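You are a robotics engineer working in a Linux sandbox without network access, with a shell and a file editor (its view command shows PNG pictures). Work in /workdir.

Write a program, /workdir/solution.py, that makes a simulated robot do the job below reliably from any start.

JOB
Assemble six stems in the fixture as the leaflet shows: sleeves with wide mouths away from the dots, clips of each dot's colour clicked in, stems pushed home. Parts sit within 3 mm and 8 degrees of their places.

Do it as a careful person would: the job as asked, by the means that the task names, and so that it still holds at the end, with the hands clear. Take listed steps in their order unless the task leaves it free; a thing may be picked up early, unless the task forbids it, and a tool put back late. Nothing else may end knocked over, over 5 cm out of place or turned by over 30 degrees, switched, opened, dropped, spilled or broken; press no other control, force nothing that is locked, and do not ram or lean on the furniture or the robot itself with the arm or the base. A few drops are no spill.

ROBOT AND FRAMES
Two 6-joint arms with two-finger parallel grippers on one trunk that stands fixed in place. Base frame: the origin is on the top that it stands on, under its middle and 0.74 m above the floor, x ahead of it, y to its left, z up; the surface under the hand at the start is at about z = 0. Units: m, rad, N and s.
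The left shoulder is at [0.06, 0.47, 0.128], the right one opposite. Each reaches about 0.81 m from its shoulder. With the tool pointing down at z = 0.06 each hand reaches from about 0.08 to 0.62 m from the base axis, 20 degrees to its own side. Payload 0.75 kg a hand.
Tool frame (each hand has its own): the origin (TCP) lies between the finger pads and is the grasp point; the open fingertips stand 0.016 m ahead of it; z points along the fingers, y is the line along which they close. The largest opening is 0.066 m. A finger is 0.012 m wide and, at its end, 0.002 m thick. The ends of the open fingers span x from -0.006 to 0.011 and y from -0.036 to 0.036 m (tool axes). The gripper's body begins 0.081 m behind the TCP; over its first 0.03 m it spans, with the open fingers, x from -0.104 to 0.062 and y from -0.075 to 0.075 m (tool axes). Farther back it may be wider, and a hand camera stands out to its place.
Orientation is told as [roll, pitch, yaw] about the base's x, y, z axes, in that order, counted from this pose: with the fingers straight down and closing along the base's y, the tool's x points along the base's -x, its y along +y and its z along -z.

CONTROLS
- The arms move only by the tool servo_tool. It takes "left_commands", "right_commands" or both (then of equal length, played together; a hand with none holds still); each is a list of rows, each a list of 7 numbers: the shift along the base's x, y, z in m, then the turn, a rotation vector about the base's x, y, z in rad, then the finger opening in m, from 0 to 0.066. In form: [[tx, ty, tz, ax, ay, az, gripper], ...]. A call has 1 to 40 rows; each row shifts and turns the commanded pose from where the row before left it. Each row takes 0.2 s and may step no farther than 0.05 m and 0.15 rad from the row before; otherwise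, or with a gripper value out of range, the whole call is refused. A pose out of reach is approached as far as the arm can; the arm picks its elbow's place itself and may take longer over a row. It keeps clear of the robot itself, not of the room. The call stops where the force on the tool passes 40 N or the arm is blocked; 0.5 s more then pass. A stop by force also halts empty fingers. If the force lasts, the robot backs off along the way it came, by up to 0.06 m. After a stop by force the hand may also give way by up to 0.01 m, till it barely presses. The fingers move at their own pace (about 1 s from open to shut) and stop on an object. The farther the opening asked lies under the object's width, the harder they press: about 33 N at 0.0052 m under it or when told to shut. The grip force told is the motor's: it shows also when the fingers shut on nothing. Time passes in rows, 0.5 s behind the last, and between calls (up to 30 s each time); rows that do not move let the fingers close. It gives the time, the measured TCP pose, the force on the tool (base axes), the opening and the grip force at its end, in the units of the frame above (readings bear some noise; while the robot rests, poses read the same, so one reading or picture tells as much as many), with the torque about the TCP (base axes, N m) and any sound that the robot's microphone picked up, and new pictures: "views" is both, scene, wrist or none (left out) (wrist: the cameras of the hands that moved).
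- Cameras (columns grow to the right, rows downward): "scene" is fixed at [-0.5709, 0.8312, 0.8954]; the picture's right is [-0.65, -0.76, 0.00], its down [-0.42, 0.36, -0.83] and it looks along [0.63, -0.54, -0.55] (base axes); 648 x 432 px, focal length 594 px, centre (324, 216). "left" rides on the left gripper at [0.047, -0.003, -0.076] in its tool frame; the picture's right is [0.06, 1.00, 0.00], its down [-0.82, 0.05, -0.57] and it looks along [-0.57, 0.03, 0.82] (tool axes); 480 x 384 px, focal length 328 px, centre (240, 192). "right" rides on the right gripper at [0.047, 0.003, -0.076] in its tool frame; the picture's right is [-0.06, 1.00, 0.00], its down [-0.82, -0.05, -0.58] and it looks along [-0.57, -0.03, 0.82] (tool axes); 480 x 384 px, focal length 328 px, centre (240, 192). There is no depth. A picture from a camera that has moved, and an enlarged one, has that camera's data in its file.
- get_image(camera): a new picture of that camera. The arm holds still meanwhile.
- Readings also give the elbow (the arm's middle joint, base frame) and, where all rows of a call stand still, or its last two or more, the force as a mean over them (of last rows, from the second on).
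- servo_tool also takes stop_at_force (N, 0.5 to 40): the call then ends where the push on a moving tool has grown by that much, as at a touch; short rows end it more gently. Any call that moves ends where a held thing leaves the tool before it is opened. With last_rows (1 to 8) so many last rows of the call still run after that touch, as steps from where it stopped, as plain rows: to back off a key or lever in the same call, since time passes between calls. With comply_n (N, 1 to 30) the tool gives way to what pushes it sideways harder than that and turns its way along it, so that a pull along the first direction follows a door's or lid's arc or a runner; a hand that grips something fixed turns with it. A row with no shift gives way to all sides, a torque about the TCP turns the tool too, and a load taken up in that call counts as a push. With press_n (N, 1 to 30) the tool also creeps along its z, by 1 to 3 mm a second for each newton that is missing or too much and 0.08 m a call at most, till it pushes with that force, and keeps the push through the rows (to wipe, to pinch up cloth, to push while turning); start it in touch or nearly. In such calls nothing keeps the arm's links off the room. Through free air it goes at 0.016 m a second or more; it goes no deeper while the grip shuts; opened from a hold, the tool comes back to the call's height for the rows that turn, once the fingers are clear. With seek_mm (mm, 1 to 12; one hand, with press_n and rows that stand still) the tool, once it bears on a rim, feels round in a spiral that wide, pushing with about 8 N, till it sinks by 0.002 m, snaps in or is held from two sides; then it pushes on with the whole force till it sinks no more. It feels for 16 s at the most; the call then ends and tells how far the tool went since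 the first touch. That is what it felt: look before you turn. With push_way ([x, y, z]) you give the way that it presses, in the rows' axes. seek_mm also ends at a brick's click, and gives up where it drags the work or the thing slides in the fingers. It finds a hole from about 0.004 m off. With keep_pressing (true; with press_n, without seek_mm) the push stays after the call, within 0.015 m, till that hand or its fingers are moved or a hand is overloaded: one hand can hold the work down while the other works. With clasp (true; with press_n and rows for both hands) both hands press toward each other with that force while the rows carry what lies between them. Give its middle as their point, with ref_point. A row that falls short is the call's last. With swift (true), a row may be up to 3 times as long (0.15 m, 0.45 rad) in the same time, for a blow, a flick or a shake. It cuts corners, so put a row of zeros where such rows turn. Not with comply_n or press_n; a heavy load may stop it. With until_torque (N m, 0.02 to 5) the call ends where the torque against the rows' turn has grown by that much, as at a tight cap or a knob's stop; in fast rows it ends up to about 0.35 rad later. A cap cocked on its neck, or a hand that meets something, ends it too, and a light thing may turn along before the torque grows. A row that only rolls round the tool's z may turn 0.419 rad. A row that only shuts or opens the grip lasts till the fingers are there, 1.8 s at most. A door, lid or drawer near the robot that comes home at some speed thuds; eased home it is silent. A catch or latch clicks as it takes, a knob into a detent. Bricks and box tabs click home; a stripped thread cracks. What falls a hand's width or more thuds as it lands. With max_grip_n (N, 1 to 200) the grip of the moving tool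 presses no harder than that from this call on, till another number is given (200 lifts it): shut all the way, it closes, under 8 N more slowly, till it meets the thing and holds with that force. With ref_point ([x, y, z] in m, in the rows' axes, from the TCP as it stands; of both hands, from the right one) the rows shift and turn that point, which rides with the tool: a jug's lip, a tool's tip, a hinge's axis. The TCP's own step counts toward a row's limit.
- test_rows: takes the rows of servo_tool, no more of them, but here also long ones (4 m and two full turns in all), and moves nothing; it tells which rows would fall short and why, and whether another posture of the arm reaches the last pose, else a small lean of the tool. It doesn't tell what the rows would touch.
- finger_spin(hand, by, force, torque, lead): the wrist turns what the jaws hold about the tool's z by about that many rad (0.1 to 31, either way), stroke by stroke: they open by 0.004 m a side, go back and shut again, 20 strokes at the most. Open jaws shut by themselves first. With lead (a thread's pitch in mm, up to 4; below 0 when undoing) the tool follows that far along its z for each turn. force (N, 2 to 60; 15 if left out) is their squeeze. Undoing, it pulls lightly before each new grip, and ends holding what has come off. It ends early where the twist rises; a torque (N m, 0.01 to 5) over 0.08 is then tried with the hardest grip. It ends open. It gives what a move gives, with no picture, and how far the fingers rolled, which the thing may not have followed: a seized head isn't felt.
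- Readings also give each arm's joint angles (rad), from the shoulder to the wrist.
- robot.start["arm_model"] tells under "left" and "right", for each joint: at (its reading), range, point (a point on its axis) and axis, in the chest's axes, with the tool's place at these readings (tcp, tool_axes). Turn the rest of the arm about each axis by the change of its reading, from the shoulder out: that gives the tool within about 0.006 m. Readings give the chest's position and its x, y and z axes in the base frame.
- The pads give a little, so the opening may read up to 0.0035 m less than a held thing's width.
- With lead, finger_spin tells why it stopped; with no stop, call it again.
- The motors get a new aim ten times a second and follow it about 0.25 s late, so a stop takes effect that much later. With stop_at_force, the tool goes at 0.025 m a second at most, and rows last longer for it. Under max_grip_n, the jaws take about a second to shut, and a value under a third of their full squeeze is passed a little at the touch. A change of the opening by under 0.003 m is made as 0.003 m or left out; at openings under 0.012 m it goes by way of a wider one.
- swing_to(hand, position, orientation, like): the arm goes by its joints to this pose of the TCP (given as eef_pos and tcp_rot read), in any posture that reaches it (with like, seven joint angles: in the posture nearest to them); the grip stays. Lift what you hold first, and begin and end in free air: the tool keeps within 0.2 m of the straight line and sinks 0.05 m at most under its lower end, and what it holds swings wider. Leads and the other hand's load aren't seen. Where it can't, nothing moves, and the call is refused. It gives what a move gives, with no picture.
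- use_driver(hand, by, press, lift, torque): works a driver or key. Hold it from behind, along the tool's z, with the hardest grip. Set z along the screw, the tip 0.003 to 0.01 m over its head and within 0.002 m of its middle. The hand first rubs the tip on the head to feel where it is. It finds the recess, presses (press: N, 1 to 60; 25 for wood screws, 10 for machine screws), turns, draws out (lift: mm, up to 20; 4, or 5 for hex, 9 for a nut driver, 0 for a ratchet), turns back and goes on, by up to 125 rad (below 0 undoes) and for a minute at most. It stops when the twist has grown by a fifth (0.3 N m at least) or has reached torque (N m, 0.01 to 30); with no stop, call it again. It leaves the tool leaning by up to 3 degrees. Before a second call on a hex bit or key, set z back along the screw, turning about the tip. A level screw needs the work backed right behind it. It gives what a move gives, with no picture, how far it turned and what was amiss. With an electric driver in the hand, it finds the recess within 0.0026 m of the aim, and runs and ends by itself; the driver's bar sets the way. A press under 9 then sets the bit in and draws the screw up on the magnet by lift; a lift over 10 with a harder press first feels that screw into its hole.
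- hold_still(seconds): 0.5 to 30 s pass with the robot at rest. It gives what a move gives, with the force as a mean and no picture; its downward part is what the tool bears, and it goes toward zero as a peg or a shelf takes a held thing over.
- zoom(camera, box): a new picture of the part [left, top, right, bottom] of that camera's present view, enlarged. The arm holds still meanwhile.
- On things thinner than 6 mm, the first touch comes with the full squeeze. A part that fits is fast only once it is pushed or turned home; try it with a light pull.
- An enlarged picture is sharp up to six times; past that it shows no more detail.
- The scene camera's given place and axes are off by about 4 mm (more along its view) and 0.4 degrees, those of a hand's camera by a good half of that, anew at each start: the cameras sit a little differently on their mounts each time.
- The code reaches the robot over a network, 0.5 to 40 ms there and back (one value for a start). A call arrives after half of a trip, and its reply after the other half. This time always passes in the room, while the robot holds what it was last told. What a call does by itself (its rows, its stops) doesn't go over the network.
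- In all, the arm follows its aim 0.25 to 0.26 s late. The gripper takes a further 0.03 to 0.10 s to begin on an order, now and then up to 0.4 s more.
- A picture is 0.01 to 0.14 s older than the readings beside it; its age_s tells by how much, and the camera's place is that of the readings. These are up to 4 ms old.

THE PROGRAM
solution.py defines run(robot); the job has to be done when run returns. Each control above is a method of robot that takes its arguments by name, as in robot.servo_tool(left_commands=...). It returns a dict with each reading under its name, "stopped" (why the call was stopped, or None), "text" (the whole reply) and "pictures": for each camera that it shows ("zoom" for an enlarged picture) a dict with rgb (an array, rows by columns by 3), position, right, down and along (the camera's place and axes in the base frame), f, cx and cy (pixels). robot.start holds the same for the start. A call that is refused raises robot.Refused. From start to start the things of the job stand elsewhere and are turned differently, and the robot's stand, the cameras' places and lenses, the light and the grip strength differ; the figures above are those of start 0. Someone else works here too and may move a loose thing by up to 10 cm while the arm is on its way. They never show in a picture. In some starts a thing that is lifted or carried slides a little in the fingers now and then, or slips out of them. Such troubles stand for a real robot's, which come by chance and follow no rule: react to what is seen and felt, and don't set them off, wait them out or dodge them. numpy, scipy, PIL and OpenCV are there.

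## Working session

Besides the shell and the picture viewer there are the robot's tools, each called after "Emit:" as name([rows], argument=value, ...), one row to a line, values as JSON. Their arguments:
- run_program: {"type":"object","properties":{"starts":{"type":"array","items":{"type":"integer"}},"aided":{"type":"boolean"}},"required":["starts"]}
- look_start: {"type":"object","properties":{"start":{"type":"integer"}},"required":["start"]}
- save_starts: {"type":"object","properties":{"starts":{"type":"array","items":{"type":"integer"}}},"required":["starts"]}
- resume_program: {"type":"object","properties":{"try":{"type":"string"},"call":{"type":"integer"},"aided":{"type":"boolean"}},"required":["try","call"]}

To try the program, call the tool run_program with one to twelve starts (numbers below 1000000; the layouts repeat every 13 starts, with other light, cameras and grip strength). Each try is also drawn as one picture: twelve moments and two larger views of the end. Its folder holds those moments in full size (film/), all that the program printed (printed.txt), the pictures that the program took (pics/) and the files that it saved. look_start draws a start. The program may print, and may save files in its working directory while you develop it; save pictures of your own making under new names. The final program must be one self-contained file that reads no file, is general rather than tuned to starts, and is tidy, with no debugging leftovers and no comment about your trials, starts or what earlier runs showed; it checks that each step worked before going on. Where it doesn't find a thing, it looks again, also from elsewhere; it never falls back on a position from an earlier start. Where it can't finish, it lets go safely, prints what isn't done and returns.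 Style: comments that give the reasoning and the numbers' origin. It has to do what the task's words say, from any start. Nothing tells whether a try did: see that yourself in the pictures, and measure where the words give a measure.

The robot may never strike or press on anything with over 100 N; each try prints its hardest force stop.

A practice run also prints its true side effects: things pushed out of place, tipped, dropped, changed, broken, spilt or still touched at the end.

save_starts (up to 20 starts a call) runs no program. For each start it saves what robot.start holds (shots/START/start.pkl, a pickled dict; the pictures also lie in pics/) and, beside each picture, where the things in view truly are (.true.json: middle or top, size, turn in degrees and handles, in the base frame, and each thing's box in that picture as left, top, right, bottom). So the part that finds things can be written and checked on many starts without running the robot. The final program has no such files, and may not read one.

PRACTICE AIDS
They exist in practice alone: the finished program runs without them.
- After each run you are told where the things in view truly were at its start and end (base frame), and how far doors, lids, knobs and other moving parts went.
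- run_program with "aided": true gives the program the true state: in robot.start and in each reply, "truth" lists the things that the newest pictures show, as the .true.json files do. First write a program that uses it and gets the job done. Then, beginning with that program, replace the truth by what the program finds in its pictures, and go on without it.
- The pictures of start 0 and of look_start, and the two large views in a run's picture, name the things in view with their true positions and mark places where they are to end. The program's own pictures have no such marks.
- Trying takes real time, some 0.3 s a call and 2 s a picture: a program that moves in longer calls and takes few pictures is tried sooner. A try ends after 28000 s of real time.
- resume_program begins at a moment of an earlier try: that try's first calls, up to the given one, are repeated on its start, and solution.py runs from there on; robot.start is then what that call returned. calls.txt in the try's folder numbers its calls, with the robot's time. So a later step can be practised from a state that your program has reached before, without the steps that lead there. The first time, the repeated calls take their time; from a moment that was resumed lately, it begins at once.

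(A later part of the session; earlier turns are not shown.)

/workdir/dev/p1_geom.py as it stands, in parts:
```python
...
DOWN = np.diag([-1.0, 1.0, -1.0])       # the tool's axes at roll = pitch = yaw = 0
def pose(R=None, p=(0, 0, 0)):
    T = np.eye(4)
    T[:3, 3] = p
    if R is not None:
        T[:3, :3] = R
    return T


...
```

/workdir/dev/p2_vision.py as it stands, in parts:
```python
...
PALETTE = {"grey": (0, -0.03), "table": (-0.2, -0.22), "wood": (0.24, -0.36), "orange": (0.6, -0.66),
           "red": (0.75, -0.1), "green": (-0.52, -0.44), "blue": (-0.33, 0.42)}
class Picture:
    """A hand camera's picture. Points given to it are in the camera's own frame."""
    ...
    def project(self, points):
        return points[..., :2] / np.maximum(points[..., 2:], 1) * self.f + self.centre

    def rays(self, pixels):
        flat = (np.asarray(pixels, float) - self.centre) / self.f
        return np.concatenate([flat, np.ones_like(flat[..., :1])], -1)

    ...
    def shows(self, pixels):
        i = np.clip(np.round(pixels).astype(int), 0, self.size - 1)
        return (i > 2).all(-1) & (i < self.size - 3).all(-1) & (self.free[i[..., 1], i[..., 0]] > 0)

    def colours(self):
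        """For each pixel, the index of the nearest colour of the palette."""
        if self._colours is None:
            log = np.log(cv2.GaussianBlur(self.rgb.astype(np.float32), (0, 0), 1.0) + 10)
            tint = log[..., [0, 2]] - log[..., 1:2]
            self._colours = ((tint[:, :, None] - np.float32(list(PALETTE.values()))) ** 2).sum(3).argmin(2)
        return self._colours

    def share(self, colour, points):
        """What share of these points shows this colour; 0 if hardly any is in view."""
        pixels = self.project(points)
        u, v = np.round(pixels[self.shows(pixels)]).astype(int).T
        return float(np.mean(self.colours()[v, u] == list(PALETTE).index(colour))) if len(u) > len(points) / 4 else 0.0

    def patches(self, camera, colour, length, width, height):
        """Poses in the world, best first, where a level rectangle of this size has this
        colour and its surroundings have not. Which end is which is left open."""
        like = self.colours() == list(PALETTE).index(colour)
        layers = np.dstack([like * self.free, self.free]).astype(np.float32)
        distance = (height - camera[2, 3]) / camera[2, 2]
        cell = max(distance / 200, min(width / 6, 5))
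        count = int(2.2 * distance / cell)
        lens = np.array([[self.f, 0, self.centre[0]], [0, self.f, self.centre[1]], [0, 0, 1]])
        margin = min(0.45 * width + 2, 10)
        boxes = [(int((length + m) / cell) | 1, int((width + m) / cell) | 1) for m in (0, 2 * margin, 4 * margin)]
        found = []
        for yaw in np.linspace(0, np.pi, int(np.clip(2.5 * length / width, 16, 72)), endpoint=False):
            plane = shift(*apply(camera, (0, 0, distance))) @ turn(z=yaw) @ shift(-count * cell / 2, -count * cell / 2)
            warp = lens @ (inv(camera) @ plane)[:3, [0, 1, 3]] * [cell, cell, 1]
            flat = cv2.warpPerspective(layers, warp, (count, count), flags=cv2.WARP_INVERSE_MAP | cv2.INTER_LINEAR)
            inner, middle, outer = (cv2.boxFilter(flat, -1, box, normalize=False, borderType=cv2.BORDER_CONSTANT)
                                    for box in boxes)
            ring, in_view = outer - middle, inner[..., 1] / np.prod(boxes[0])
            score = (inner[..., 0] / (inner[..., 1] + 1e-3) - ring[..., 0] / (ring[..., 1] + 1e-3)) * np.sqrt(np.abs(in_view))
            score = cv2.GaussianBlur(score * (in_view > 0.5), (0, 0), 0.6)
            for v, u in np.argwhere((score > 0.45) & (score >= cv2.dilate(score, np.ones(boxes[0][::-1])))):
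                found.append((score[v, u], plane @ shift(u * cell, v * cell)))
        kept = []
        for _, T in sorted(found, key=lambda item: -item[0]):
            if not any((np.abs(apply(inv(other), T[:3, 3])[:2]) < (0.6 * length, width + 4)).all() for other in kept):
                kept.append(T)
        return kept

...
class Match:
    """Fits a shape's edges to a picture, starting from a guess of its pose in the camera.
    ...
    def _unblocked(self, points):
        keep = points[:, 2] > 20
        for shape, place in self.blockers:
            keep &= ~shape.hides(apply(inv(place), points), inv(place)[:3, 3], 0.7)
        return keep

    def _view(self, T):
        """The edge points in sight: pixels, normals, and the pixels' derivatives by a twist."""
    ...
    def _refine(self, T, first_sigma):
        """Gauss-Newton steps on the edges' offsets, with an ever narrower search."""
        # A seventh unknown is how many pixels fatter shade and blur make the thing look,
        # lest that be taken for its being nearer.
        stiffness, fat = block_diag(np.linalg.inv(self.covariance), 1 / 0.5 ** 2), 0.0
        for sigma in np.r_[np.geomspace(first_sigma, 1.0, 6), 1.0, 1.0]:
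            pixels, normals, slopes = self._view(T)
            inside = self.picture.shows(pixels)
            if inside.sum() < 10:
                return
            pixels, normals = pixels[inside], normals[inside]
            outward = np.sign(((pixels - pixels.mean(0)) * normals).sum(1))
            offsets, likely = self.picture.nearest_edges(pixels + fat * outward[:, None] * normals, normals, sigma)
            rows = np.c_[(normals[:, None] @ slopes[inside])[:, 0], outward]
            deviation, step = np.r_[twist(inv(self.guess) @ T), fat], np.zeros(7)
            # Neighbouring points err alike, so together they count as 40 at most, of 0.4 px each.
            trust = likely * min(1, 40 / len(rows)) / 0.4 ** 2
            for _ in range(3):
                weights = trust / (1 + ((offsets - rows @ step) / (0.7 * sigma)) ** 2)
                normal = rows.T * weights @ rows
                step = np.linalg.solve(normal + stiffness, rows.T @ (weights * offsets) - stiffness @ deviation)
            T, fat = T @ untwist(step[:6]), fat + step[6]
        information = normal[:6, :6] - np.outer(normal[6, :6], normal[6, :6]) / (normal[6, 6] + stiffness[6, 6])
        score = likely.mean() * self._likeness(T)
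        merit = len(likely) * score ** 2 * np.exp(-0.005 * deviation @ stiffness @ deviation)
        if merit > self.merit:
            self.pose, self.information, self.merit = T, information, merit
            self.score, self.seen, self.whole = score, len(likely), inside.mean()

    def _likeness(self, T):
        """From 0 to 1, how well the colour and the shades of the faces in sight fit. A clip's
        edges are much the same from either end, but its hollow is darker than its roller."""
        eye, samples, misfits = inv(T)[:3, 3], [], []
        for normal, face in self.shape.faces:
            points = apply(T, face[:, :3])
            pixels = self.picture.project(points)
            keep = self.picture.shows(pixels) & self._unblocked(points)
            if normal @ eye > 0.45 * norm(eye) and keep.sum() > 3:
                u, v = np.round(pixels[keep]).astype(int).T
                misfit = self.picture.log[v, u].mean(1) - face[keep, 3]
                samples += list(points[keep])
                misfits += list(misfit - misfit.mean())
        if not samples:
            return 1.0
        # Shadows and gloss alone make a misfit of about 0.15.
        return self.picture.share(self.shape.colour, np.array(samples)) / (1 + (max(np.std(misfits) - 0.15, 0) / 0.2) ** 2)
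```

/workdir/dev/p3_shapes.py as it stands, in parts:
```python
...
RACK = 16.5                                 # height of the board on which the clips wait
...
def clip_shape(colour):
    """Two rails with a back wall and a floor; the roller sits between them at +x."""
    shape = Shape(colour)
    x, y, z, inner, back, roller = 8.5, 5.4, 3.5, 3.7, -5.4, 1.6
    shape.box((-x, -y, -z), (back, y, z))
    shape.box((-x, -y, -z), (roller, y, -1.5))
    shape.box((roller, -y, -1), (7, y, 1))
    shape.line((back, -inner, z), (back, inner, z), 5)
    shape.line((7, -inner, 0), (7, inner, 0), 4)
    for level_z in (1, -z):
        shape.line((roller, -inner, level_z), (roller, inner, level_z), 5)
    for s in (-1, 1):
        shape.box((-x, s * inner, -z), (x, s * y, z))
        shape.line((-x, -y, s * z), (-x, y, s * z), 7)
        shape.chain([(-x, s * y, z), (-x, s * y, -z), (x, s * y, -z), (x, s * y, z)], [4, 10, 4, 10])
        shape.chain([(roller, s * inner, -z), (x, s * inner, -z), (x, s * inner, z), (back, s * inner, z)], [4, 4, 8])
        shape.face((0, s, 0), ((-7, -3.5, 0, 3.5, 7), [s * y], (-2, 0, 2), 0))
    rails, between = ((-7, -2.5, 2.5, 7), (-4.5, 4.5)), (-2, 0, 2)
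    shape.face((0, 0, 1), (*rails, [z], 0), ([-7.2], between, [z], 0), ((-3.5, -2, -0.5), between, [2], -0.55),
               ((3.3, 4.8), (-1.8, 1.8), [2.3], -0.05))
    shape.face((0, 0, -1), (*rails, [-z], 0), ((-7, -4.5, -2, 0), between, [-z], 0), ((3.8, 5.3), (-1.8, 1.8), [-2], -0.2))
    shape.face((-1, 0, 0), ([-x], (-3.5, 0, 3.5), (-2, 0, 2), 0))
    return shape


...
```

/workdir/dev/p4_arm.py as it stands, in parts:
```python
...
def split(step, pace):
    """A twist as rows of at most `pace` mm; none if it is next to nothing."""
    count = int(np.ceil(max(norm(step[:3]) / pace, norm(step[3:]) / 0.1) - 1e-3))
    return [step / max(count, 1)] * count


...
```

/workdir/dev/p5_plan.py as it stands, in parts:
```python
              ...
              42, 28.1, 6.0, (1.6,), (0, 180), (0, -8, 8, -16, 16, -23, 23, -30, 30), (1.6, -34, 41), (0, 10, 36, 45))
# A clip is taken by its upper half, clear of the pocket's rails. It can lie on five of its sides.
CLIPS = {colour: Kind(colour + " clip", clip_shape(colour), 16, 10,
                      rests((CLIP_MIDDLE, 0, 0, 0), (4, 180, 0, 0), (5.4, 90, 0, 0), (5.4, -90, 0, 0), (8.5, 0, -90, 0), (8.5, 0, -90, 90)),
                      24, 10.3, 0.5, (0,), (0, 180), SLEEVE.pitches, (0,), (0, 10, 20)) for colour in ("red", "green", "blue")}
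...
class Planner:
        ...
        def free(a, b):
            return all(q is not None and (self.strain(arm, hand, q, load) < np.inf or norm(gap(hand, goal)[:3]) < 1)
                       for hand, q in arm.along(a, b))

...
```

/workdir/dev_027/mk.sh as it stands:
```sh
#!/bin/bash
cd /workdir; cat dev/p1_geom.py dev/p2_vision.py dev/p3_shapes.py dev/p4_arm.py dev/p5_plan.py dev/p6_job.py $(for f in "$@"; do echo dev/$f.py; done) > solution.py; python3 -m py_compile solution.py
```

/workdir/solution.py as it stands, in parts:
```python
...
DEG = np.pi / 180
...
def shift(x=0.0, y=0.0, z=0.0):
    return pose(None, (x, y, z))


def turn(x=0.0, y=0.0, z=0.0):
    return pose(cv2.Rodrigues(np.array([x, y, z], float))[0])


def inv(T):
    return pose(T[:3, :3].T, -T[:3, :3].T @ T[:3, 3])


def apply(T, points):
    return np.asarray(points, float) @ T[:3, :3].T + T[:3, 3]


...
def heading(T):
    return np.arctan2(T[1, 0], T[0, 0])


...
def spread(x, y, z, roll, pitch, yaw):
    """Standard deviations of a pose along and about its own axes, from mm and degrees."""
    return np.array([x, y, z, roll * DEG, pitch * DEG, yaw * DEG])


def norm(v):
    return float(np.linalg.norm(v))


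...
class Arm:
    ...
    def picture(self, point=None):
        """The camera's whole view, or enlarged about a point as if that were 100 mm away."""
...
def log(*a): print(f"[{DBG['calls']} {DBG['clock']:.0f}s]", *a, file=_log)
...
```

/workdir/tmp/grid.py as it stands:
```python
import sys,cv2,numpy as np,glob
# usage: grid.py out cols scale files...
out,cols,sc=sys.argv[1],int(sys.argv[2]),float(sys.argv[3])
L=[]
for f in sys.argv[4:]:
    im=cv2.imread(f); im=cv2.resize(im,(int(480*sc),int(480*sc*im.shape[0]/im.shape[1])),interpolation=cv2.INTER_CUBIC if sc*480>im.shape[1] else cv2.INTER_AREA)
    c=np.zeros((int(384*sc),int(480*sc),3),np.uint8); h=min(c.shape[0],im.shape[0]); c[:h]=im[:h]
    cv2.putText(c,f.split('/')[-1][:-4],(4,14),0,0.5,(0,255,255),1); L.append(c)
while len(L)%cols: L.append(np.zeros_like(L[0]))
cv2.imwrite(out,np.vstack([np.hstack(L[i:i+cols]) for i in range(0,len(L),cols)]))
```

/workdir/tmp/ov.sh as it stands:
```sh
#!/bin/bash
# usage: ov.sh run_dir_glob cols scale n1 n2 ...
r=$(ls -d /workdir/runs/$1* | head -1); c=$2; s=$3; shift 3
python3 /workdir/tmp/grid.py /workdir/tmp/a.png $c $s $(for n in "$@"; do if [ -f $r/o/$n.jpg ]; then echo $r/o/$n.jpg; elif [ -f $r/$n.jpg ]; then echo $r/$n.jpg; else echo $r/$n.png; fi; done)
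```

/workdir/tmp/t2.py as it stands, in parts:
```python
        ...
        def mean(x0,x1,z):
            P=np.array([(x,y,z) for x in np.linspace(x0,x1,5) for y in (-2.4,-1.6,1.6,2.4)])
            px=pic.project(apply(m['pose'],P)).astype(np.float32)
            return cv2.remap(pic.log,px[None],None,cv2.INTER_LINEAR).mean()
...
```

View /workdir/tmp/a.png

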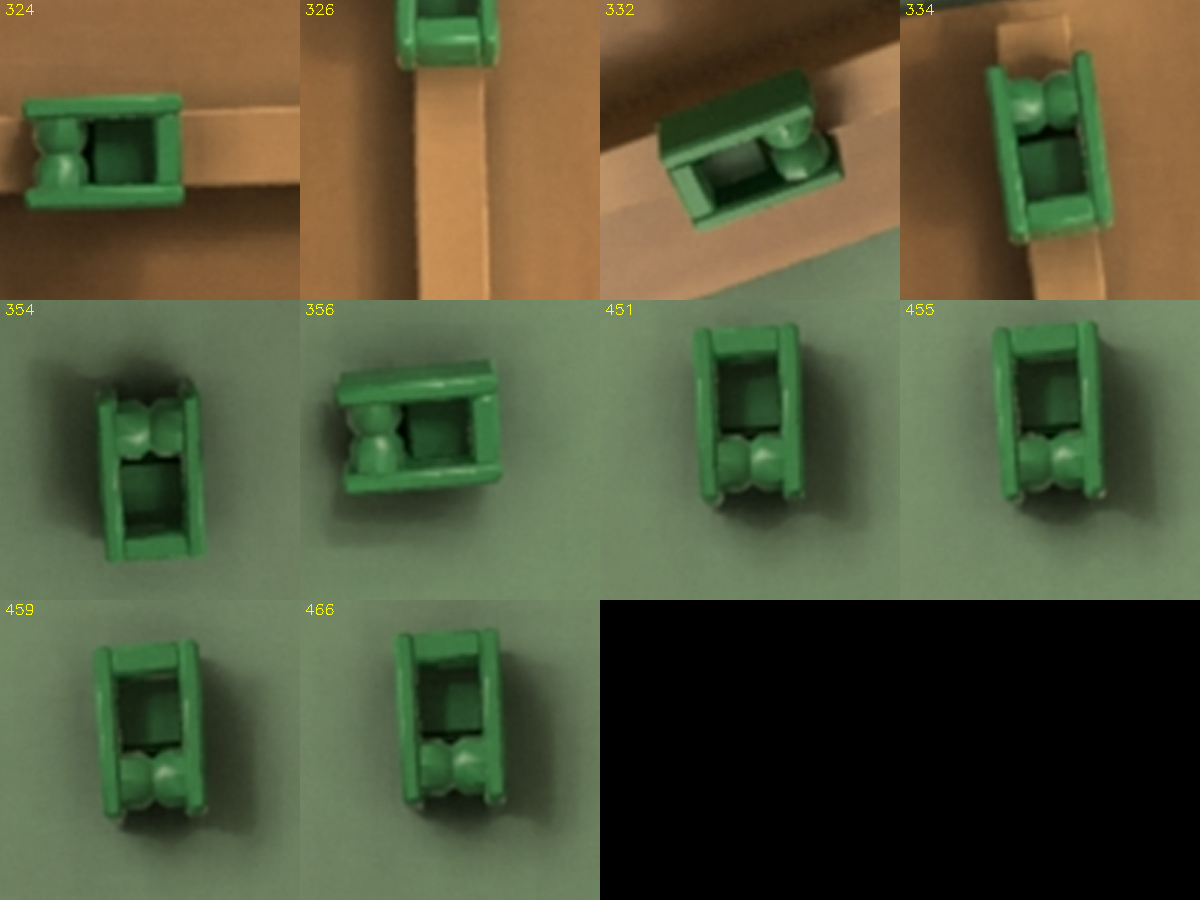

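```bash
cd /workdir; python3 - <<'E'
import re
p='dev/p2_vision.py'; s=open(p).read()
old=s[s.index("    def _likeness(self, T):"):]
new='''    def _likeness(self, T, outline):
        """From 0 to 1, how well the shades of the faces in sight fit, and whether the colour ends
        at the outline. A clip's edges are much the same from all sides and from either end, but
        its hollow is darker than its roller."""
        if not self.shape.faces:
            return 1.0
        eye, samples, misfits = inv(T)[:3, 3], [], []
        for normal, face in self.shape.faces:
            points = apply(T, face[:, :3])
            pixels = self.picture.project(points)
            keep = self.picture.shows(pixels) & self._unblocked(points)
            if normal @ eye > 0.45 * norm(eye) and keep.sum() > 3:
                u, v = np.round(pixels[keep]).astype(int).T
                misfit = self.picture.log[v, u].mean(1) - face[keep, 3]
                samples += list(points[keep])
                misfits += list(misfit - misfit.mean())
        if not samples:
            return 1.0
        corners = cv2.convexHull(np.float32(outline))[:, 0]
        middle = (corners.min(0) + corners.max(0)) / 2
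        beyond = middle + 1.35 * (np.linspace(corners, np.roll(corners, 1, 0), 5).reshape(-1, 2) - middle)
        inside, outside = (self.picture.share(self.shape.colour, p) for p in (np.array(samples), self.picture.rays(beyond)))
        # Shadows and gloss alone make a misfit of about 0.15.
        return inside * (1 - outside) / (1 + (max(np.std(misfits) - 0.15, 0) / 0.2) ** 2)
'''
s=s.replace(old,new)
s=s.replace('''            pixels, normals, slopes = self._view(T)
            inside = self.picture.shows(pixels)
            if inside.sum() < 10:
                return
            pixels, normals = pixels[inside], normals[inside]''','''            outline, normals, slopes = self._view(T)
            inside = self.picture.shows(outline)
            if inside.sum() < 10:
                return
            pixels, normals = outline[inside], normals[inside]''')
s=s.replace("self._likeness(T)\n","self._likeness(T, outline)\n")
open(p,'w').write(s)
p='dev/p3_shapes.py'; s=open(p).read()
s=s.replace('''    shape.face((-1, 0, 0), ([-x], (-3.5, 0, 3.5), (-2, 0, 2), 0))
''','''    shape.face((-1, 0, 0), ([-x], (-3.5, 0, 3.5), between, 0))
    shape.face((1, 0, 0), ([x], (-4.5, 4.5), between, 0), ([7], (-1.8, 1.8), (-1, 1), -0.1))
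''')
open(p,'w').write(s)
p='dev/p5_plan.py'; s=open(p).read()
s=s.replace(", (8.5, 0, -90, 0), (8.5, 0, -90, 90)),",", (8.5, 0, -90, 0)),")
open(p,'w').write(s)
E
cat > dev/t_clip.py <<'E'
import sys,glob,pickle
sys.path.insert(0,'/workdir')
from solution import *
from multiprocessing import Pool
def load(f):
    d=pickle.load(open(f,'rb')); data=dict(d['data'],rgb=cv2.imdecode(d['png'],1)); p=Picture(data)
    p.free=np.unpackbits(d['free'])[:p.free.size].reshape(p.free.shape); return d,p
def one(f):
    d=pickle.load(open(f,'rb')); ms=[m for m in d['ms'] if m['name']=='clip']
    if len(ms)<10 or not d['arm'] or not d['truth']: return
    d,p=load(f); cam=d['arm']['hand']@d['arm']['mount']; m=max(ms,key=lambda m:m['merit']); col=ms[0]['colour']
    g=cam@ms[0]['guess']
    ts=[(d['arm']['base']@shift(*np.array(t['centre'])*1000)@turn(z=t['yaw']*DEG),t) for t in d['truth'] if col+' clip' in t['name']]
    if not ts: return f,'no truth',col,max(m['score'] for m in ms)
    T,t=min(ts,key=lambda x:norm(x[0][:3,3]-g[:3,3]))
    dist=norm((T[:3,3]-g[:3,3])[:2])
    if dist>12: return f,'far',col,round(dist)
    rng=np.random.default_rng(0); floor=RACK if T[2,3]>12 else 0
    ground=shift(g[0,3],g[1,3],floor)@turn(z=heading(T)+rng.normal()*4*DEG); k=CLIPS[col]; out=[]
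    for i,r in enumerate(k.rests):
        for e in range(4):
            A=np.kron(np.eye(2),r[:3,:3].T); cov=A@np.diag(spread(5,5,1.5,1,1,8)**2)@A.T
            mm=Match(p,k.shape,inv(cam)@ground@turn(z=e*np.pi/2)@r,cov); out.append((mm.merit,mm.score,i,e))
    good=out[0]; bad=max(out[1:])
    return f,'ok',col,t['tilt'],round(float(m['pose'][2,3])),round(good[1],2),round(good[0]/max(bad[0],1e-3),2),bad[2:],round(good[0]/max(out[2][0],1e-3),2)
if __name__=='__main__':
    fs=[f for r in sys.argv[1:] for f in sorted(glob.glob(f'/workdir/runs/{r}*/o/*.pkl'))]
    with Pool(2) as P: R=[r for r in P.map(one,fs) if r]
    ok=[r for r in R if r[1]=='ok']; print(len(R),len(ok))
    for col in CLIPS:
        a=np.array([(r[5],r[6],r[8]) for r in ok if r[2]==col]); print(col,len(a),'score/ratio/flip pct 0,10,50',np.percentile(a,[0,10,50],axis=0).T.round(2).tolist())
    for r in sorted(ok,key=lambda r:r[6])[:14]: print(r[0][14:],*r[2:])
E
dev/mk.sh; time python3 dev/t_clip.py 030 029 028
```

```text
102 75
red 9 score/ratio/flip pct 0,10,50 [[0.53, 0.56, 0.65], [1.12, 1.44, 2.2], [3.94, 4.89, 7.18]]
green 49 score/ratio/flip pct 0,10,50 [[0.15, 0.5, 0.65], [0.07, 0.81, 1.54], [0.26, 2.29, 6.36]]
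blue 17 score/ratio/flip pct 0,10,50 [[0.56, 0.66, 0.69], [1.05, 1.49, 2.63], [2.0, 2.86, 5.5]]
030_start5/o/539.pkl green 90 170 0.16 0.07 (4, 2) 0.72
030_start5/o/561.pkl green 90 184 0.15 0.07 (4, 2) 0.26
030_start5/o/537.pkl green 90 175 0.18 0.09 (4, 0) 3.5
030_start5/o/557.pkl green 90 189 0.22 0.13 (4, 2) 2.32
030_start5/o/496.pkl green 0 179 0.64 0.73 (4, 0) 11.95
030_start5/o/451.pkl green 0 175 0.52 0.83 (4, 0) 9.88
030_start5/o/22.pkl blue 0 314 0.68 1.05 (4, 2) 10.52
030_start5/o/466.pkl green 0 180 0.6 1.05 (4, 0) 11.4
030_start8/o/20.pkl red 0 328 0.65 1.12 (4, 0) 10.77
030_start5/o/455.pkl green 0 178 0.65 1.13 (4, 2) 11.31
030_start5/o/517.pkl green 0 185 0.58 1.14 (4, 0) 7.88
030_start5/o/471.pkl green 0 298 0.61 1.18 (4, 2) 5.16
030_start5/o/515.pkl green 0 179 0.59 1.2 (4, 0) 10.82
030_start5/o/457.pkl green 0 187 0.71 1.23 (4, 0) 7.47
real	0m25.770s
user	0m44.199s
sys	0m0.430s
```

```bash
cd /workdir; cat > tmp/vc.py <<'E'
import sys; sys.path.insert(0,'/workdir/dev'); sys.path.insert(0,'/workdir')
from t_clip import *
L=[]
for n in sys.argv[2:]:
    d,p=load(glob.glob(f'/workdir/runs/{sys.argv[1]}*')[0]+f'/o/{n}.pkl'); ms=[m for m in d['ms'] if m['name']=='clip']; m=max(ms,key=lambda m:m['merit'])
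    c=p.project(m['pose'][:3,3]); h=18/m['pose'][2,3]*p.f; s=140/h; M=np.array([[s,0,140-s*c[0]],[0,s,140-s*c[1]]])
    pal=np.uint8([(128,128,128),(120,160,120),(170,120,70),(255,140,0),(255,0,0),(0,200,0),(0,0,255)])
    a=cv2.warpAffine(cv2.convertScaleAbs(p.rgb,alpha=1.3),M,(280,280)); b=cv2.warpAffine(pal[p.colours()],M,(280,280),flags=0)
    mm=Match(p,CLIPS[m['colour']].shape,m['guess'],m['cov'])
    for u in mm._view(mm.pose)[0]@M[:,:2].T+M[:,2]: cv2.circle(a,tuple(u.astype(int).tolist()),1,(255,255,255))
    L.append(np.vstack([a,b]))
cv2.imwrite('/workdir/tmp/a.png',np.hstack(L)[...,::-1])
E
python3 tmp/vc.py 030_start5 496 451 539 561
```

```text
(no output)
```

View /workdir/tmp/a.png

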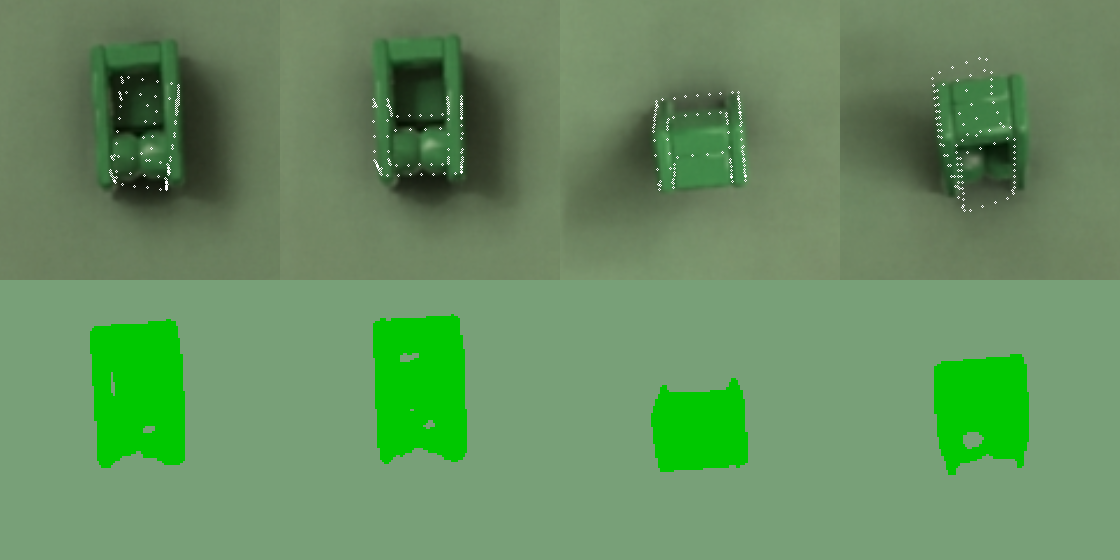

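```bash
cd /workdir; python3 - <<'E'
p='dev/p2_vision.py'; s=open(p).read()
old=s[s.index("        score = likely.mean() * self._likeness"):]
new='''        # A clip's edges are much the same from all sides, so its colour has to decide.
        score, weight = likely.mean(), len(likely)
        if self.shape.faces:
            score, weight = score * self._likeness(T), self.picture.overlap(self.shape.colour, outline) ** 3
        merit = weight * score ** 2 * np.exp(-0.005 * deviation @ stiffness @ deviation)
        if merit > self.merit:
            self.pose, self.information, self.merit = T, information, merit
            self.score, self.seen, self.whole = score, len(likely), inside.mean()

    def _likeness(self, T):
        """From 0 to 1, how well the colour and the shades of the faces in sight fit."""
        eye, samples, misfits = inv(T)[:3, 3], [], []
        for normal, face in self.shape.faces:
            points = apply(T, face[:, :3])
            pixels = self.picture.project(points)
            keep = self.picture.shows(pixels) & self._unblocked(points)
            if normal @ eye > 0.45 * norm(eye) and keep.sum() > 3:
                u, v = np.round(pixels[keep]).astype(int).T
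                misfit = self.picture.log[v, u].mean(1) - face[keep, 3]
                samples += list(points[keep])
                misfits += list(misfit - misfit.mean())
        if not samples:
            return 0.0
        # Shadows and gloss alone make a misfit of about 0.15.
        return self.picture.share(self.shape.colour, np.array(samples)) / (1 + (max(np.std(misfits) - 0.15, 0) / 0.2) ** 2)
'''
s=s.replace(old,new)
s=s.replace('''    def patches(self, camera''','''    def overlap(self, colour, pixels):
        """Intersection over union of these pixels' hull and this colour's patch round it."""
        hull = cv2.convexHull(np.float32(pixels))[:, 0]
        middle = (hull.min(0) + hull.max(0)) / 2
        inner, outer = (cv2.fillPoly(np.zeros_like(self.free), [np.int32(np.round(middle + scale * (hull - middle)))], 1) & self.free
                        for scale in (1, 2))
        patch = outer & (self.colours() == list(PALETTE).index(colour))
        return (inner & patch).sum() / ((inner | patch).sum() + 1)

    def patches(self, camera''')
open(p,'w').write(s)
p='dev/p5_plan.py'; s=open(p).read()
s=s.replace(", (8.5, 0, -90, 0)),",", (8.5, 0, -90, 0), (8.5, 0, 90, 0)),").replace("It can lie on five of its sides.","It can lie on any of its sides.")
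open(p,'w').write(s)
p='dev/t_clip.py'; s=open(p).read()
s=s.replace("1e-3","1e-6")
open(p,'w').write(s)
E
dev/mk.sh; time python3 dev/t_clip.py 030 029 028
```

```text
102 75
red 9 score/ratio/flip pct 0,10,50 [[0.55, 0.57, 0.65], [1.01, 1.79, 3.06], [4.7, 4.97, 7.37]]
green 49 score/ratio/flip pct 0,10,50 [[0.15, 0.52, 0.65], [0.01, 1.4, 2.52], [0.36, 3.14, 10.0]]
blue 17 score/ratio/flip pct 0,10,50 [[0.56, 0.64, 0.69], [1.55, 2.1, 3.25], [2.34, 3.43, 7.05]]
030_start5/o/537.pkl green 90 175 0.18 0.01 (5, 0) 3.62
030_start5/o/539.pkl green 90 170 0.16 0.01 (5, 0) 0.63
030_start5/o/561.pkl green 90 184 0.15 0.02 (5, 2) 0.36
030_start5/o/557.pkl green 90 189 0.22 0.03 (5, 0) 2.29
030_start5/o/96.pkl red 0 173 0.55 1.01 (5, 0) 18.82
030_start5/o/326.pkl green 0 167 0.65 1.11 (5, 0) 1.99
030_start5/o/513.pkl green 0 193 0.68 1.47 (4, 2) 12.04
030_start5/o/34.pkl blue 0 316 0.56 1.55 (5, 2) 7.24
030_start5/o/471.pkl green 0 298 0.61 1.56 (4, 0) 9.61
030_start5/o/431.pkl green 0 284 0.57 1.6 (1, 0) 3.75
030_start5/o/517.pkl green 0 185 0.61 1.73 (4, 0) 19.69
030_start5/o/453.pkl green 0 185 0.68 1.75 (4, 0) 13.06
030_start5/o/32.pkl green 0 314 0.67 1.76 (1, 2) 6.43
030_start5/o/332.pkl green 0 299 0.41 1.77 (0, 2) 1.77
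real	0m28.600s
user	0m49.353s
sys	0m0.371s
```

```bash
cd /workdir; awk '/STEP clip 5/{f=1} /STEP stem 1/{f=0} f' runs/030_start5/log.txt | cut -c1-190 | grep -v "match" | sed -n 1,52p
```

```text
[610 878s] STEP clip 5 real 523s
[610 878s]  CHOSE ('red clip', '(-134.8,-205.2,20.0|0.0,0.0,-100.8)', 'right', 3.9, '(-0.4,0.0,0.2|0.0,8.0,0.0)', 'square')
[611 881s]   r 9 [-205.9 -221.9    6.2] g66  -> [ 182.  -218.2  120.8] F [3.5, 4.9, -0.2] w66.0 
[611 881s]   go (-136.6,-214.5,90.0|0.0,8.0,-100.8) off [ 0.4  0.1 16.6]
[612 881s]   located (-134.9,-203.7,20.0|0.3,0.1,-100.9) score 0.69 hand (-136.1,-214.5,106.5|1.1,8.8,-100.5)
[613 883s]   r 3 [  1.2   7.  -63.6] g66  -> [ 181.4 -211.2   61.7] F [0.2, -0.1, 2.3] w66.0 
[613 883s]   go (-135.6,-207.4,49.9|0.0,8.0,-100.9) off [ 0.1  0.1 -2.1]
[614 883s]   located (-134.3,-203.2,20.0|0.3,-0.0,-101.1) score 0.66 hand (-135.5,-207.3,47.7|-0.3,7.4,-101.3)
[615 884s]   r 3 [ -1.8   3.2 -11.7] g24  -> [ 180.  -208.1   48.8] F [0.0, 0.5, 3.3] w24.4 
[615 884s]   go (-134.6,-205.0,36.0|0.0,8.0,-101.1) off [-1.7  0.8 -1.2]
[616 885s]   r 2 [ 3.6 -0.9 -5.8] g24  -> [ 182.3 -208.1   43.4] F [-0.6, 0.6, 2.6] w24.4 
[616 885s]   go (-134.4,-204.1,29.1|0.0,8.0,-101.1) off [0.8 0.  0.5]
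[617 886s]   r 3 [-2.9  2.2 -9.4] g24  -> [ 181.4 -207.    34.2] F [1.2, 0.5, 2.2] w24.4 
[617 886s]   go (-134.2,-202.8,20.2|0.0,8.0,-101.1) off [ 0.  -0.1  0.2]
[618 887s]   r 1 [0. 0. 0.] g0  -> [ 180.9 -207.6   33.4] F [1.0, -1.7, 3.0] w10.1 
[619 888s]   r 3 [ 3.3  5.4 25.4] g0  -> [ 181.1 -206.7   50.2] F [-0.4, -0.1, -3.5] w10.1 
[619 888s]   go (-134.8,-203.6,35.6|-0.0,7.9,-101.5) off [-0.4  0.8  0.8]
[620 890s]   r 4 [ 1.5 -7.7 53.9] g0  -> [ 182.2 -212.2  103.4] F [-0.4, 0.2, -3.4] w10.1 
[620 890s]   go (-136.5,-210.1,90.0|-0.2,8.0,-101.6) off [ 0.8  1.7 -0.7]
[621 892s]   r 9 [248.5 153.3  -8.2] g0  -> [429.  -56.8  96.2] F [-8.7, -7.4, -1.3] w9.9 
[621 892s]   go (116.7,-56.5,90.4|1.4,7.8,-90.3) off [-3.   2.1 -5.7]
[622 892s]   held (-0.5,-0.0,0.4|-0.0,-7.9,0.0) -> (-0.3,0.0,-1.7|-1.0,-3.5,-0.8)
[622 892s]   located (0.0,0.0,0.0|0.0,0.0,0.0) score 0.79 hand (113.7,-54.4,84.0|0.3,7.4,-90.8)
[622 892s]   located (120.3,0.0,43.2|1.3,-0.4,-90.7) score 0.66 hand (113.7,-54.4,83.9|0.3,7.4,-90.8)
[622 892s] MISHAP the right arm can't reach
[623 892s] TRUTH [('gresle', [291, 2, 43], -90.0, 0), ('oraste', [86, 244, 6], -58.0, 1), ('gresle', [195, 1, 43], -90.0, 0), ('oraste', [271, 249, 6], -100.0, 1), ('gresle', [435, 2, 43], -
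[624 893s]   r 2 [ 0.5 -0.2 19.4] g0  -> [429.9 -55.8 102.6] F [4.2, 5.5, -1.2] w9.9 
[624 893s]   go (113.7,-55.2,90.0|0.3,7.4,-90.8) off [0.9 1.7 0.3]
[625 894s]   r 2 [-2.2  4.8 -9.7] g0  -> [429.4 -52.5 105.2] F [-8.3, -10.1, -1.9] w9.9 
[625 894s]   go (115.9,-52.4,92.6|2.4,3.1,-89.8) off [-1.7  0.7 -0.8]
[626 894s]   held (-0.3,0.0,-1.7|-1.0,-3.5,-0.8) -> (-0.8,0.1,-3.4|2.2,-3.1,-1.2)
[626 894s]   located (0.0,0.0,0.0|0.0,0.0,0.0) score 0.81 hand (114.3,-51.7,91.8|2.0,3.1,-89.7)
[626 894s]   located (120.3,0.1,43.2|1.6,-0.4,-90.6) score 0.57 hand (114.3,-51.7,91.8|2.0,3.1,-89.7)
[626 894s] MISHAP the right arm can't reach
[627 894s] TRUTH [('gresle', [291, 2, 43], -90.0, 0), ('oraste', [86, 244, 6], -58.0, 1), ('gresle', [195, 1, 43], -90.0, 0), ('oraste', [271, 249, 6], -100.0, 1), ('gresle', [435, 2, 43], -
[628 896s]   r 1 [0. 0. 0.] g0  -> [429.9 -52.8 105.6] F [-8.3, -10.4, -2.5] w9.9 
[628 896s]   go (114.3,-51.7,91.8|2.0,3.1,-89.7) off [ 0.5 -0.4  0.4]
[629 898s]   r 4 [   7.7 -115.     6.7] g0  -> [ 437.2 -129.3  104.1] F [-1.1, -1.0, -0.7] w0.0 {'stopped': 'stopped in row 4 (right hand): the held thing left the tool; the commanded pose i
[629 898s] MISHAP the right arm was stopped
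[630 898s] TRUTH [('gresle', [291, 2, 43], -90.0, 0), ('oraste', [86, 244, 6], -58.0, 1), ('gresle', [195, 1, 43], -90.0, 0), ('oraste', [271, 249, 6], -100.0, 1), ('gresle', [435, 2, 43], -
[631 898s]   r 1 [0. 0. 0.] g0  -> [ 437.2 -129.3  104.1] F [-0.2, -1.6, -0.2] w0.0 
[631 898s]   go (121.0,-127.7,90.7|-0.5,2.8,-90.3) off [0. 0. 0.]
[632 903s]   r 18 [-70.7 -22.   95.7] g66  -> [ 369.3 -151.5  203.8] F [-8.4, -7.9, -4.3] w66.0 
[632 903s]   go (43.4,-160.6,179.3|-0.0,15.0,30.0) off [ 2.   2.  13.7]
[634 903s]  known [('stem', [78, 302], -87, 0, 0.78), ('stem', [117, 304], -90, 0, 0.75), ('stem', [239, 348], 42, 0, 0.81), ('stem', [-41, 245], -100, 0, 0.8), ('stem', [-164, 218], -60, 0,
[634 903s]  CHOSE ('red clip', '(154.0,-141.5,3.5|0.0,0.0,-15.8)', 'right', 3.2, '(0.0,0.0,-0.5|0.0,0.0,180.0)', 'SHUNT')
[635 908s]   r 20 [ 101.    11.3 -114.8] g66  -> [ 466.1 -136.9   90.6] F [0.3, 0.7, 3.0] w66.0 
[635 908s]   go (154.0,-141.5,90.0|0.0,0.0,164.2) off [ -0.9   0.8 -13.2]
[636 908s]   located (153.0,-141.9,3.5|0.2,-0.0,-17.9) score 0.67 hand (153.1,-140.7,76.4|0.5,-0.0,164.3)
[637 910s]   r 2 [ -0.9  -1.  -43.6] g66  -> [ 465.2 -139.9   48. ] F [0.8, 0.9, 1.3] w66.0 
[637 910s]   go (153.0,-141.9,33.0|0.0,0.0,162.1) off [-0.4 -1.5  1. ]
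[638 910s]   located (154.3,-142.6,3.5|-0.2,0.0,-16.4) score 0.65 hand (152.5,-143.3,33.7|-0.0,-0.1,162.7)
```

```bash
cd /workdir; awk '/STEP stem 2/{f=1} /STEP stem 3/{f=0} f' runs/030_start5/log.txt | cut -c1-150 | grep -v "match" | grep "held\|located\| go \|MISHAP\|CHOSE" | sed -n 8,62p
```

```text
[749 1028s]   go (114.4,348.1,17.7|-0.4,-11.8,-89.4) off [ 1.4 -1.2  2.4]
[750 1029s]   go (115.9,361.8,90.0|-0.2,-12.1,-89.6) off [ 2.7 -1.4  0.1]
[751 1032s]   go (-20.2,55.4,89.3|-0.0,-11.8,-90.2) off [ 0.2  1.3 -5.8]
[752 1032s]   held (47.2,-0.0,-5.3|0.0,11.8,-0.0) -> (46.7,0.1,-5.7|-0.4,12.5,0.2)
[752 1032s]   located (0.0,0.0,0.0|0.0,0.0,0.0) score 0.80 hand (-20.0,56.8,83.3|0.8,-10.0,-90.5)
[752 1032s]   located (-23.4,0.0,42.7|-0.8,-0.9,-90.0) score 0.71 hand (-20.0,56.9,83.3|0.8,-10.1,-90.5)
[753 1034s]   go (-23.1,249.9,69.2|0.5,-12.5,-90.4) off [ 2.6 -1.1  8.6]
[754 1036s]   go (-23.1,234.9,39.2|0.5,-12.5,-90.4) off [-1.1  1.4 -2.1]
[755 1037s]   go (-23.1,222.9,39.2|0.5,-12.5,-90.4) off [ 1.  -0.8 -0.9]
[756 1037s]   held (46.7,0.1,-5.7|-0.4,12.5,0.2) -> (45.0,-0.3,-4.6|-0.5,13.9,0.1)
[756 1037s]   located (-23.3,0.0,42.8|-0.9,-0.8,-90.0) score 0.74 hand (-22.4,222.2,37.9|0.4,-12.5,-90.5)
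[757 1038s]   go (-22.8,212.8,37.3|0.6,-13.9,-90.2) off [ 0.5 -0.3  0.8]
[758 1039s]   go (-22.8,205.8,37.3|0.6,-13.9,-90.2) off [-1.5  0.2 -0.5]
[759 1040s]   go (-22.8,190.5,37.3|0.6,-13.9,-90.2) off [ 2.3 10.3 -4.4]
[760 1041s]   go (-22.8,212.6,37.3|0.6,-13.9,-90.2) off [ -1.1 -11.    7. ]
[761 1042s]   go (-22.8,227.6,37.3|0.6,-13.9,-90.2) off [-0.4  0.   1.2]
[762 1044s]   go (-22.8,242.6,37.3|0.6,-13.9,-90.2) off [0.4 0.1 0.1]
[762 1044s] MISHAP the stem is stuck
[764 1045s]   go (-22.8,255.7,90.0|0.4,-13.8,-90.1) off [ 0.7 -1.2 -0.1]
[765 1047s]   go (-20.7,56.0,87.3|0.6,-13.9,-90.2) off [ 2.1  2.5 -6.5]
[766 1047s]   held (45.0,-0.3,-4.6|-0.5,13.9,0.1) -> (46.0,-0.4,-4.2|-1.1,10.9,-0.2)
[766 1047s]   located (0.0,0.0,0.0|0.0,0.0,0.0) score 0.78 hand (-18.7,58.5,80.9|0.6,-13.0,-90.3)
[766 1047s]   located (-23.2,-0.6,42.8|-0.4,-0.7,-89.9) score 0.73 hand (-18.7,58.6,80.9|0.6,-13.1,-90.3)
[767 1049s]   go (-23.4,248.4,69.3|1.1,-10.9,-89.9) off [ 1.6 -2.6 10. ]
[768 1051s]   go (-23.3,233.4,39.3|1.1,-10.9,-89.9) off [-1.6  1.1 -2.1]
[769 1052s]   go (-23.3,221.4,39.3|1.1,-10.9,-89.9) off [0.2 0.4 0.1]
[770 1052s]   held (46.0,-0.4,-4.2|-1.1,10.9,-0.2) -> (45.2,-0.4,-3.5|-1.2,11.9,0.0)
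[770 1052s]   located (-23.1,-0.6,42.8|-0.1,-0.8,-90.0) score 0.75 hand (-23.4,221.7,39.1|1.2,-10.7,-89.9)
[771 1053s]   go (-22.6,212.3,38.0|1.2,-11.9,-90.3) off [ 0.7  0.4 -1.3]
[772 1054s]   go (-22.6,205.3,38.0|1.2,-11.9,-90.3) off [-1.   1.   0.5]
[773 1055s]   go (-22.6,190.0,38.0|1.2,-11.9,-90.3) off [ 2.2 10.7 -4.7]
[774 1056s]   go (-22.6,212.5,38.0|1.2,-11.9,-90.3) off [ -1.  -12.6   7.3]
[775 1058s]   go (-22.6,227.5,38.0|1.2,-11.9,-90.3) off [-0.4 -0.3  1. ]
[775 1058s] MISHAP the stem is stuck
[777 1059s]   go (-24.1,238.2,90.0|1.3,-12.1,-90.1) off [ 1.1 -1.1 -0.6]
[778 1060s]   go (10.1,291.1,90.0|1.2,-11.9,-90.2) off [-0.5  1.1  1.2]
[779 1062s]   go (11.6,276.3,19.2|1.2,-11.9,-90.2) off [ 0.6 -0.6 -1.6]
[780 1062s]   go (12.0,272.2,8.2|1.2,-11.9,-90.2) off [ 1.4  1.3 -0. ]
[781 1063s]   go (12.0,272.2,3.2|1.2,-11.9,-90.2) off [ 1.1 -0.  -0.1]
[782 1064s]   go (12.0,272.2,0.2|1.2,-12.0,-90.2) off [ 0.2 -0.8  1.2]
[783 1065s]   go (12.0,272.2,0.2|1.6,-12.0,-90.2) off [ 0.3 -0.7  1.1]
[784 1066s]   go (12.0,272.2,0.2|1.6,-12.1,-90.2) off [ 0.3 -0.7  1. ]
[786 1069s]   go (13.5,278.0,31.1|2.1,-12.2,-90.2) off [-3.8 -1.3 -2.7]
[786 1069s]  CHOSE ('stem', '(11.5,227.2,5.5|0.0,0.0,-89.9)', 'left', 0.0, '(-48.3,0.0,-3.0|0.0,-12.0,0.0)', 'square')
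[787 1070s]   go (8.2,289.4,90.0|1.5,-11.6,-90.5) off [ 2.8 -0.7 -0.6]
[788 1070s]   located (12.3,229.6,5.5|0.0,0.1,-89.7) score 0.88 hand (11.1,288.7,89.2|1.5,-12.0,-90.4)
[789 1072s]   go (12.0,284.2,31.9|0.0,-12.0,-89.7) off [ 0.3  1.6 -1.1]
[790 1072s]   located (12.6,230.2,5.5|-0.0,0.3,-89.6) score 0.77 hand (12.2,285.7,30.4|-0.1,-11.9,-89.5)
[791 1073s]   go (12.3,281.9,18.2|-0.0,-12.0,-89.6) off [-0.1  0.4 -0.2]
[792 1074s]   go (12.3,280.4,11.3|-0.0,-12.0,-89.6) off [ 0.6 -0.2 -0.5]
[800 1080s]   go (8.8,277.9,16.7|-0.5,-11.8,-89.8) off [ 2.3 -1.1  3.1]
[801 1081s]   go (11.1,291.5,90.0|-0.0,-11.9,-90.0) off [ 1.  -0.7 -0.8]
[802 1084s]   go (-20.3,55.5,89.5|-0.0,-11.8,-90.0) off [ 1.7  1.5 -5.3]
[803 1084s]   held (47.6,0.0,-5.5|0.0,11.8,0.0) -> (50.5,-0.0,-4.7|0.7,13.8,0.5)
[803 1084s]   located (0.0,0.0,0.0|0.0,0.0,0.0) score 0.79 hand (-18.5,57.0,84.2|0.1,-10.4,-90.3)
```

```bash
cd /workdir; cat > tmp/tr.py <<'E'
import sys; sys.path.insert(0,'/workdir/dev'); sys.path.insert(0,'/workdir')
from t_clip import *
np.set_printoptions(suppress=True,precision=1,linewidth=200)
# compare the believed stem (held) and sleeve with the truth, for each picture before threading
for f in sorted([f for r in sys.argv[1:] for f in glob.glob(f'/workdir/runs/{r}*/o/*.pkl')],key=lambda f:(f.split('/')[3],int(f.split('/')[-1][:-4]))):
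    d=pickle.load(open(f,'rb')); ms=d['ms']
    if [m['name'] for m in ms] not in (['stem','sleeve'],['stem','fix','sleeve']) or not d['truth']: continue
    cam=d['arm']['hand']@d['arm']['mount']; st=cam@ms[0]['pose']; sl=cam@ms[-1]['pose']
    ts=[t for t in d['truth'] if 'stem' in t['name']]; t=min(ts,key=lambda t:norm(apply(d['arm']['base'],np.array(t['centre'])*1000)-st[:3,3]))
    held=inv(d['arm']['hand'])@st; e=Rotation.from_matrix((pose(DOWN)@held)[:3,:3]).as_euler('xyz')/DEG
    print(f.split('/')[3][4:],f.split('/')[-1][:-4],len(ms),'held',(pose(DOWN)@held)[:3,3],round(e[1],1),'est c',st[:3,3],'tipz %.1f'%apply(st,(108,0,0))[2],'rise %.1f'%(np.arcsin(st[2,0])/DEG),'| true c',apply(d['arm']['base'],np.array(t['centre'])*1000),t['tilt'],t['foot_top_z'])
E
python3 tmp/tr.py 030_start5; tmp/ov.sh 030_start5 2 1 756 770
```

```text
start5 140 3 held [46.2  0.1 -7.2] 19.0 est c [-115.7   10.2   85.8] tipz 70.5 rise -8.1 | true c [-113.4    7.7   81.3] 6 [0.064, 0.101]
start5 144 2 held [48.8 -0.  -8.3] 17.2 est c [-120.1  172.3   42.1] tipz 44.8 rise 1.4 | true c [-116.7  172.3   37.5] 2 [0.029, 0.047]
start5 703 3 held [50.4  0.3 -4.7] 13.4 est c [-66.4   6.4  88. ] tipz 81.7 rise -3.3 | true c [-64.2   6.1  86.2] 2 [0.077, 0.097]
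start5 707 2 held [50.4 -0.1 -5. ] 13.1 est c [-72.6 175.5  42.9] tipz 43.4 rise 0.3 | true c [-68.9 175.2  41.2] 2 [0.033, 0.05]
start5 752 3 held [46.7  0.1 -5.7] 12.5 est c [-20.2   9.8  86.1] tipz 81.7 rise -2.4 | true c [-17.3  10.8  86.3] 2 [0.077, 0.097]
start5 756 2 held [45.  -0.3 -4.6] 13.9 est c [-22.8 177.2  43.6] tipz 41.0 rise -1.4 | true c [-19.3 176.8  43.1] 1 [0.036, 0.051]
start5 766 3 held [46.  -0.4 -4.2] 10.9 est c [-19.2  12.7  87.1] tipz 91.3 rise 2.2 | true c [-16.3  12.7  88.3] 5 [0.074, 0.104]
start5 770 2 held [45.2 -0.4 -3.5] 11.9 est c [-23.4 176.7  44.4] tipz 42.4 rise -1.0 | true c [-19.3 175.7  45.1] 4 [0.035, 0.057]
start5 803 3 held [50.5 -0.  -4.7] 13.8 est c [-18.9   6.5  88.7] tipz 82.6 rise -3.3 | true c [-15.2   4.5  87.2] 2 [0.078, 0.097]
start5 807 2 held [50.4 -0.2 -3.9] 13.4 est c [-23.8 176.   44.2] tipz 44.4 rise 0.1 | true c [-20.3 174.5  40.9] 1 [0.034, 0.051]
start5 854 3 held [47.7  0.  -6. ] 12.5 est c [27.3  9.2 87.3] tipz 84.7 rise -1.3 | true c [29.7  9.2 85.9] 1 [0.079, 0.096]
start5 858 2 held [47.1 -0.4 -5.1] 12.5 est c [ 25.5 177.2  43.7] tipz 44.0 rise 0.1 | true c [ 29.6 177.2  42.9] 1 [0.036, 0.051]
start5 904 3 held [50.5 -0.1 -5. ] 13.1 est c [77.3  7.4 86. ] tipz 81.7 rise -2.3 | true c [80.7  5.7 83.8] 2 [0.075, 0.094]
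start5 908 2 held [50.3 -0.2 -4.8] 13.1 est c [ 75.  175.8  43.8] tipz 43.5 rise -0.2 | true c [ 78.6 173.7  40.8] 1 [0.035, 0.05]
start5 980 3 held [ 47.   0. -13.] 23.2 est c [125.6  15.9  83.2] tipz 71.7 rise -6.1 | true c [128.9  12.3  78.6] 5 [0.065, 0.096]
start5 984 2 held [ 46.9  -0.  -14. ] 22.6 est c [117.5 175.9  43.2] tipz 44.2 rise 0.5 | true c [120.7 173.3  40.6] 2 [0.033, 0.05]
```

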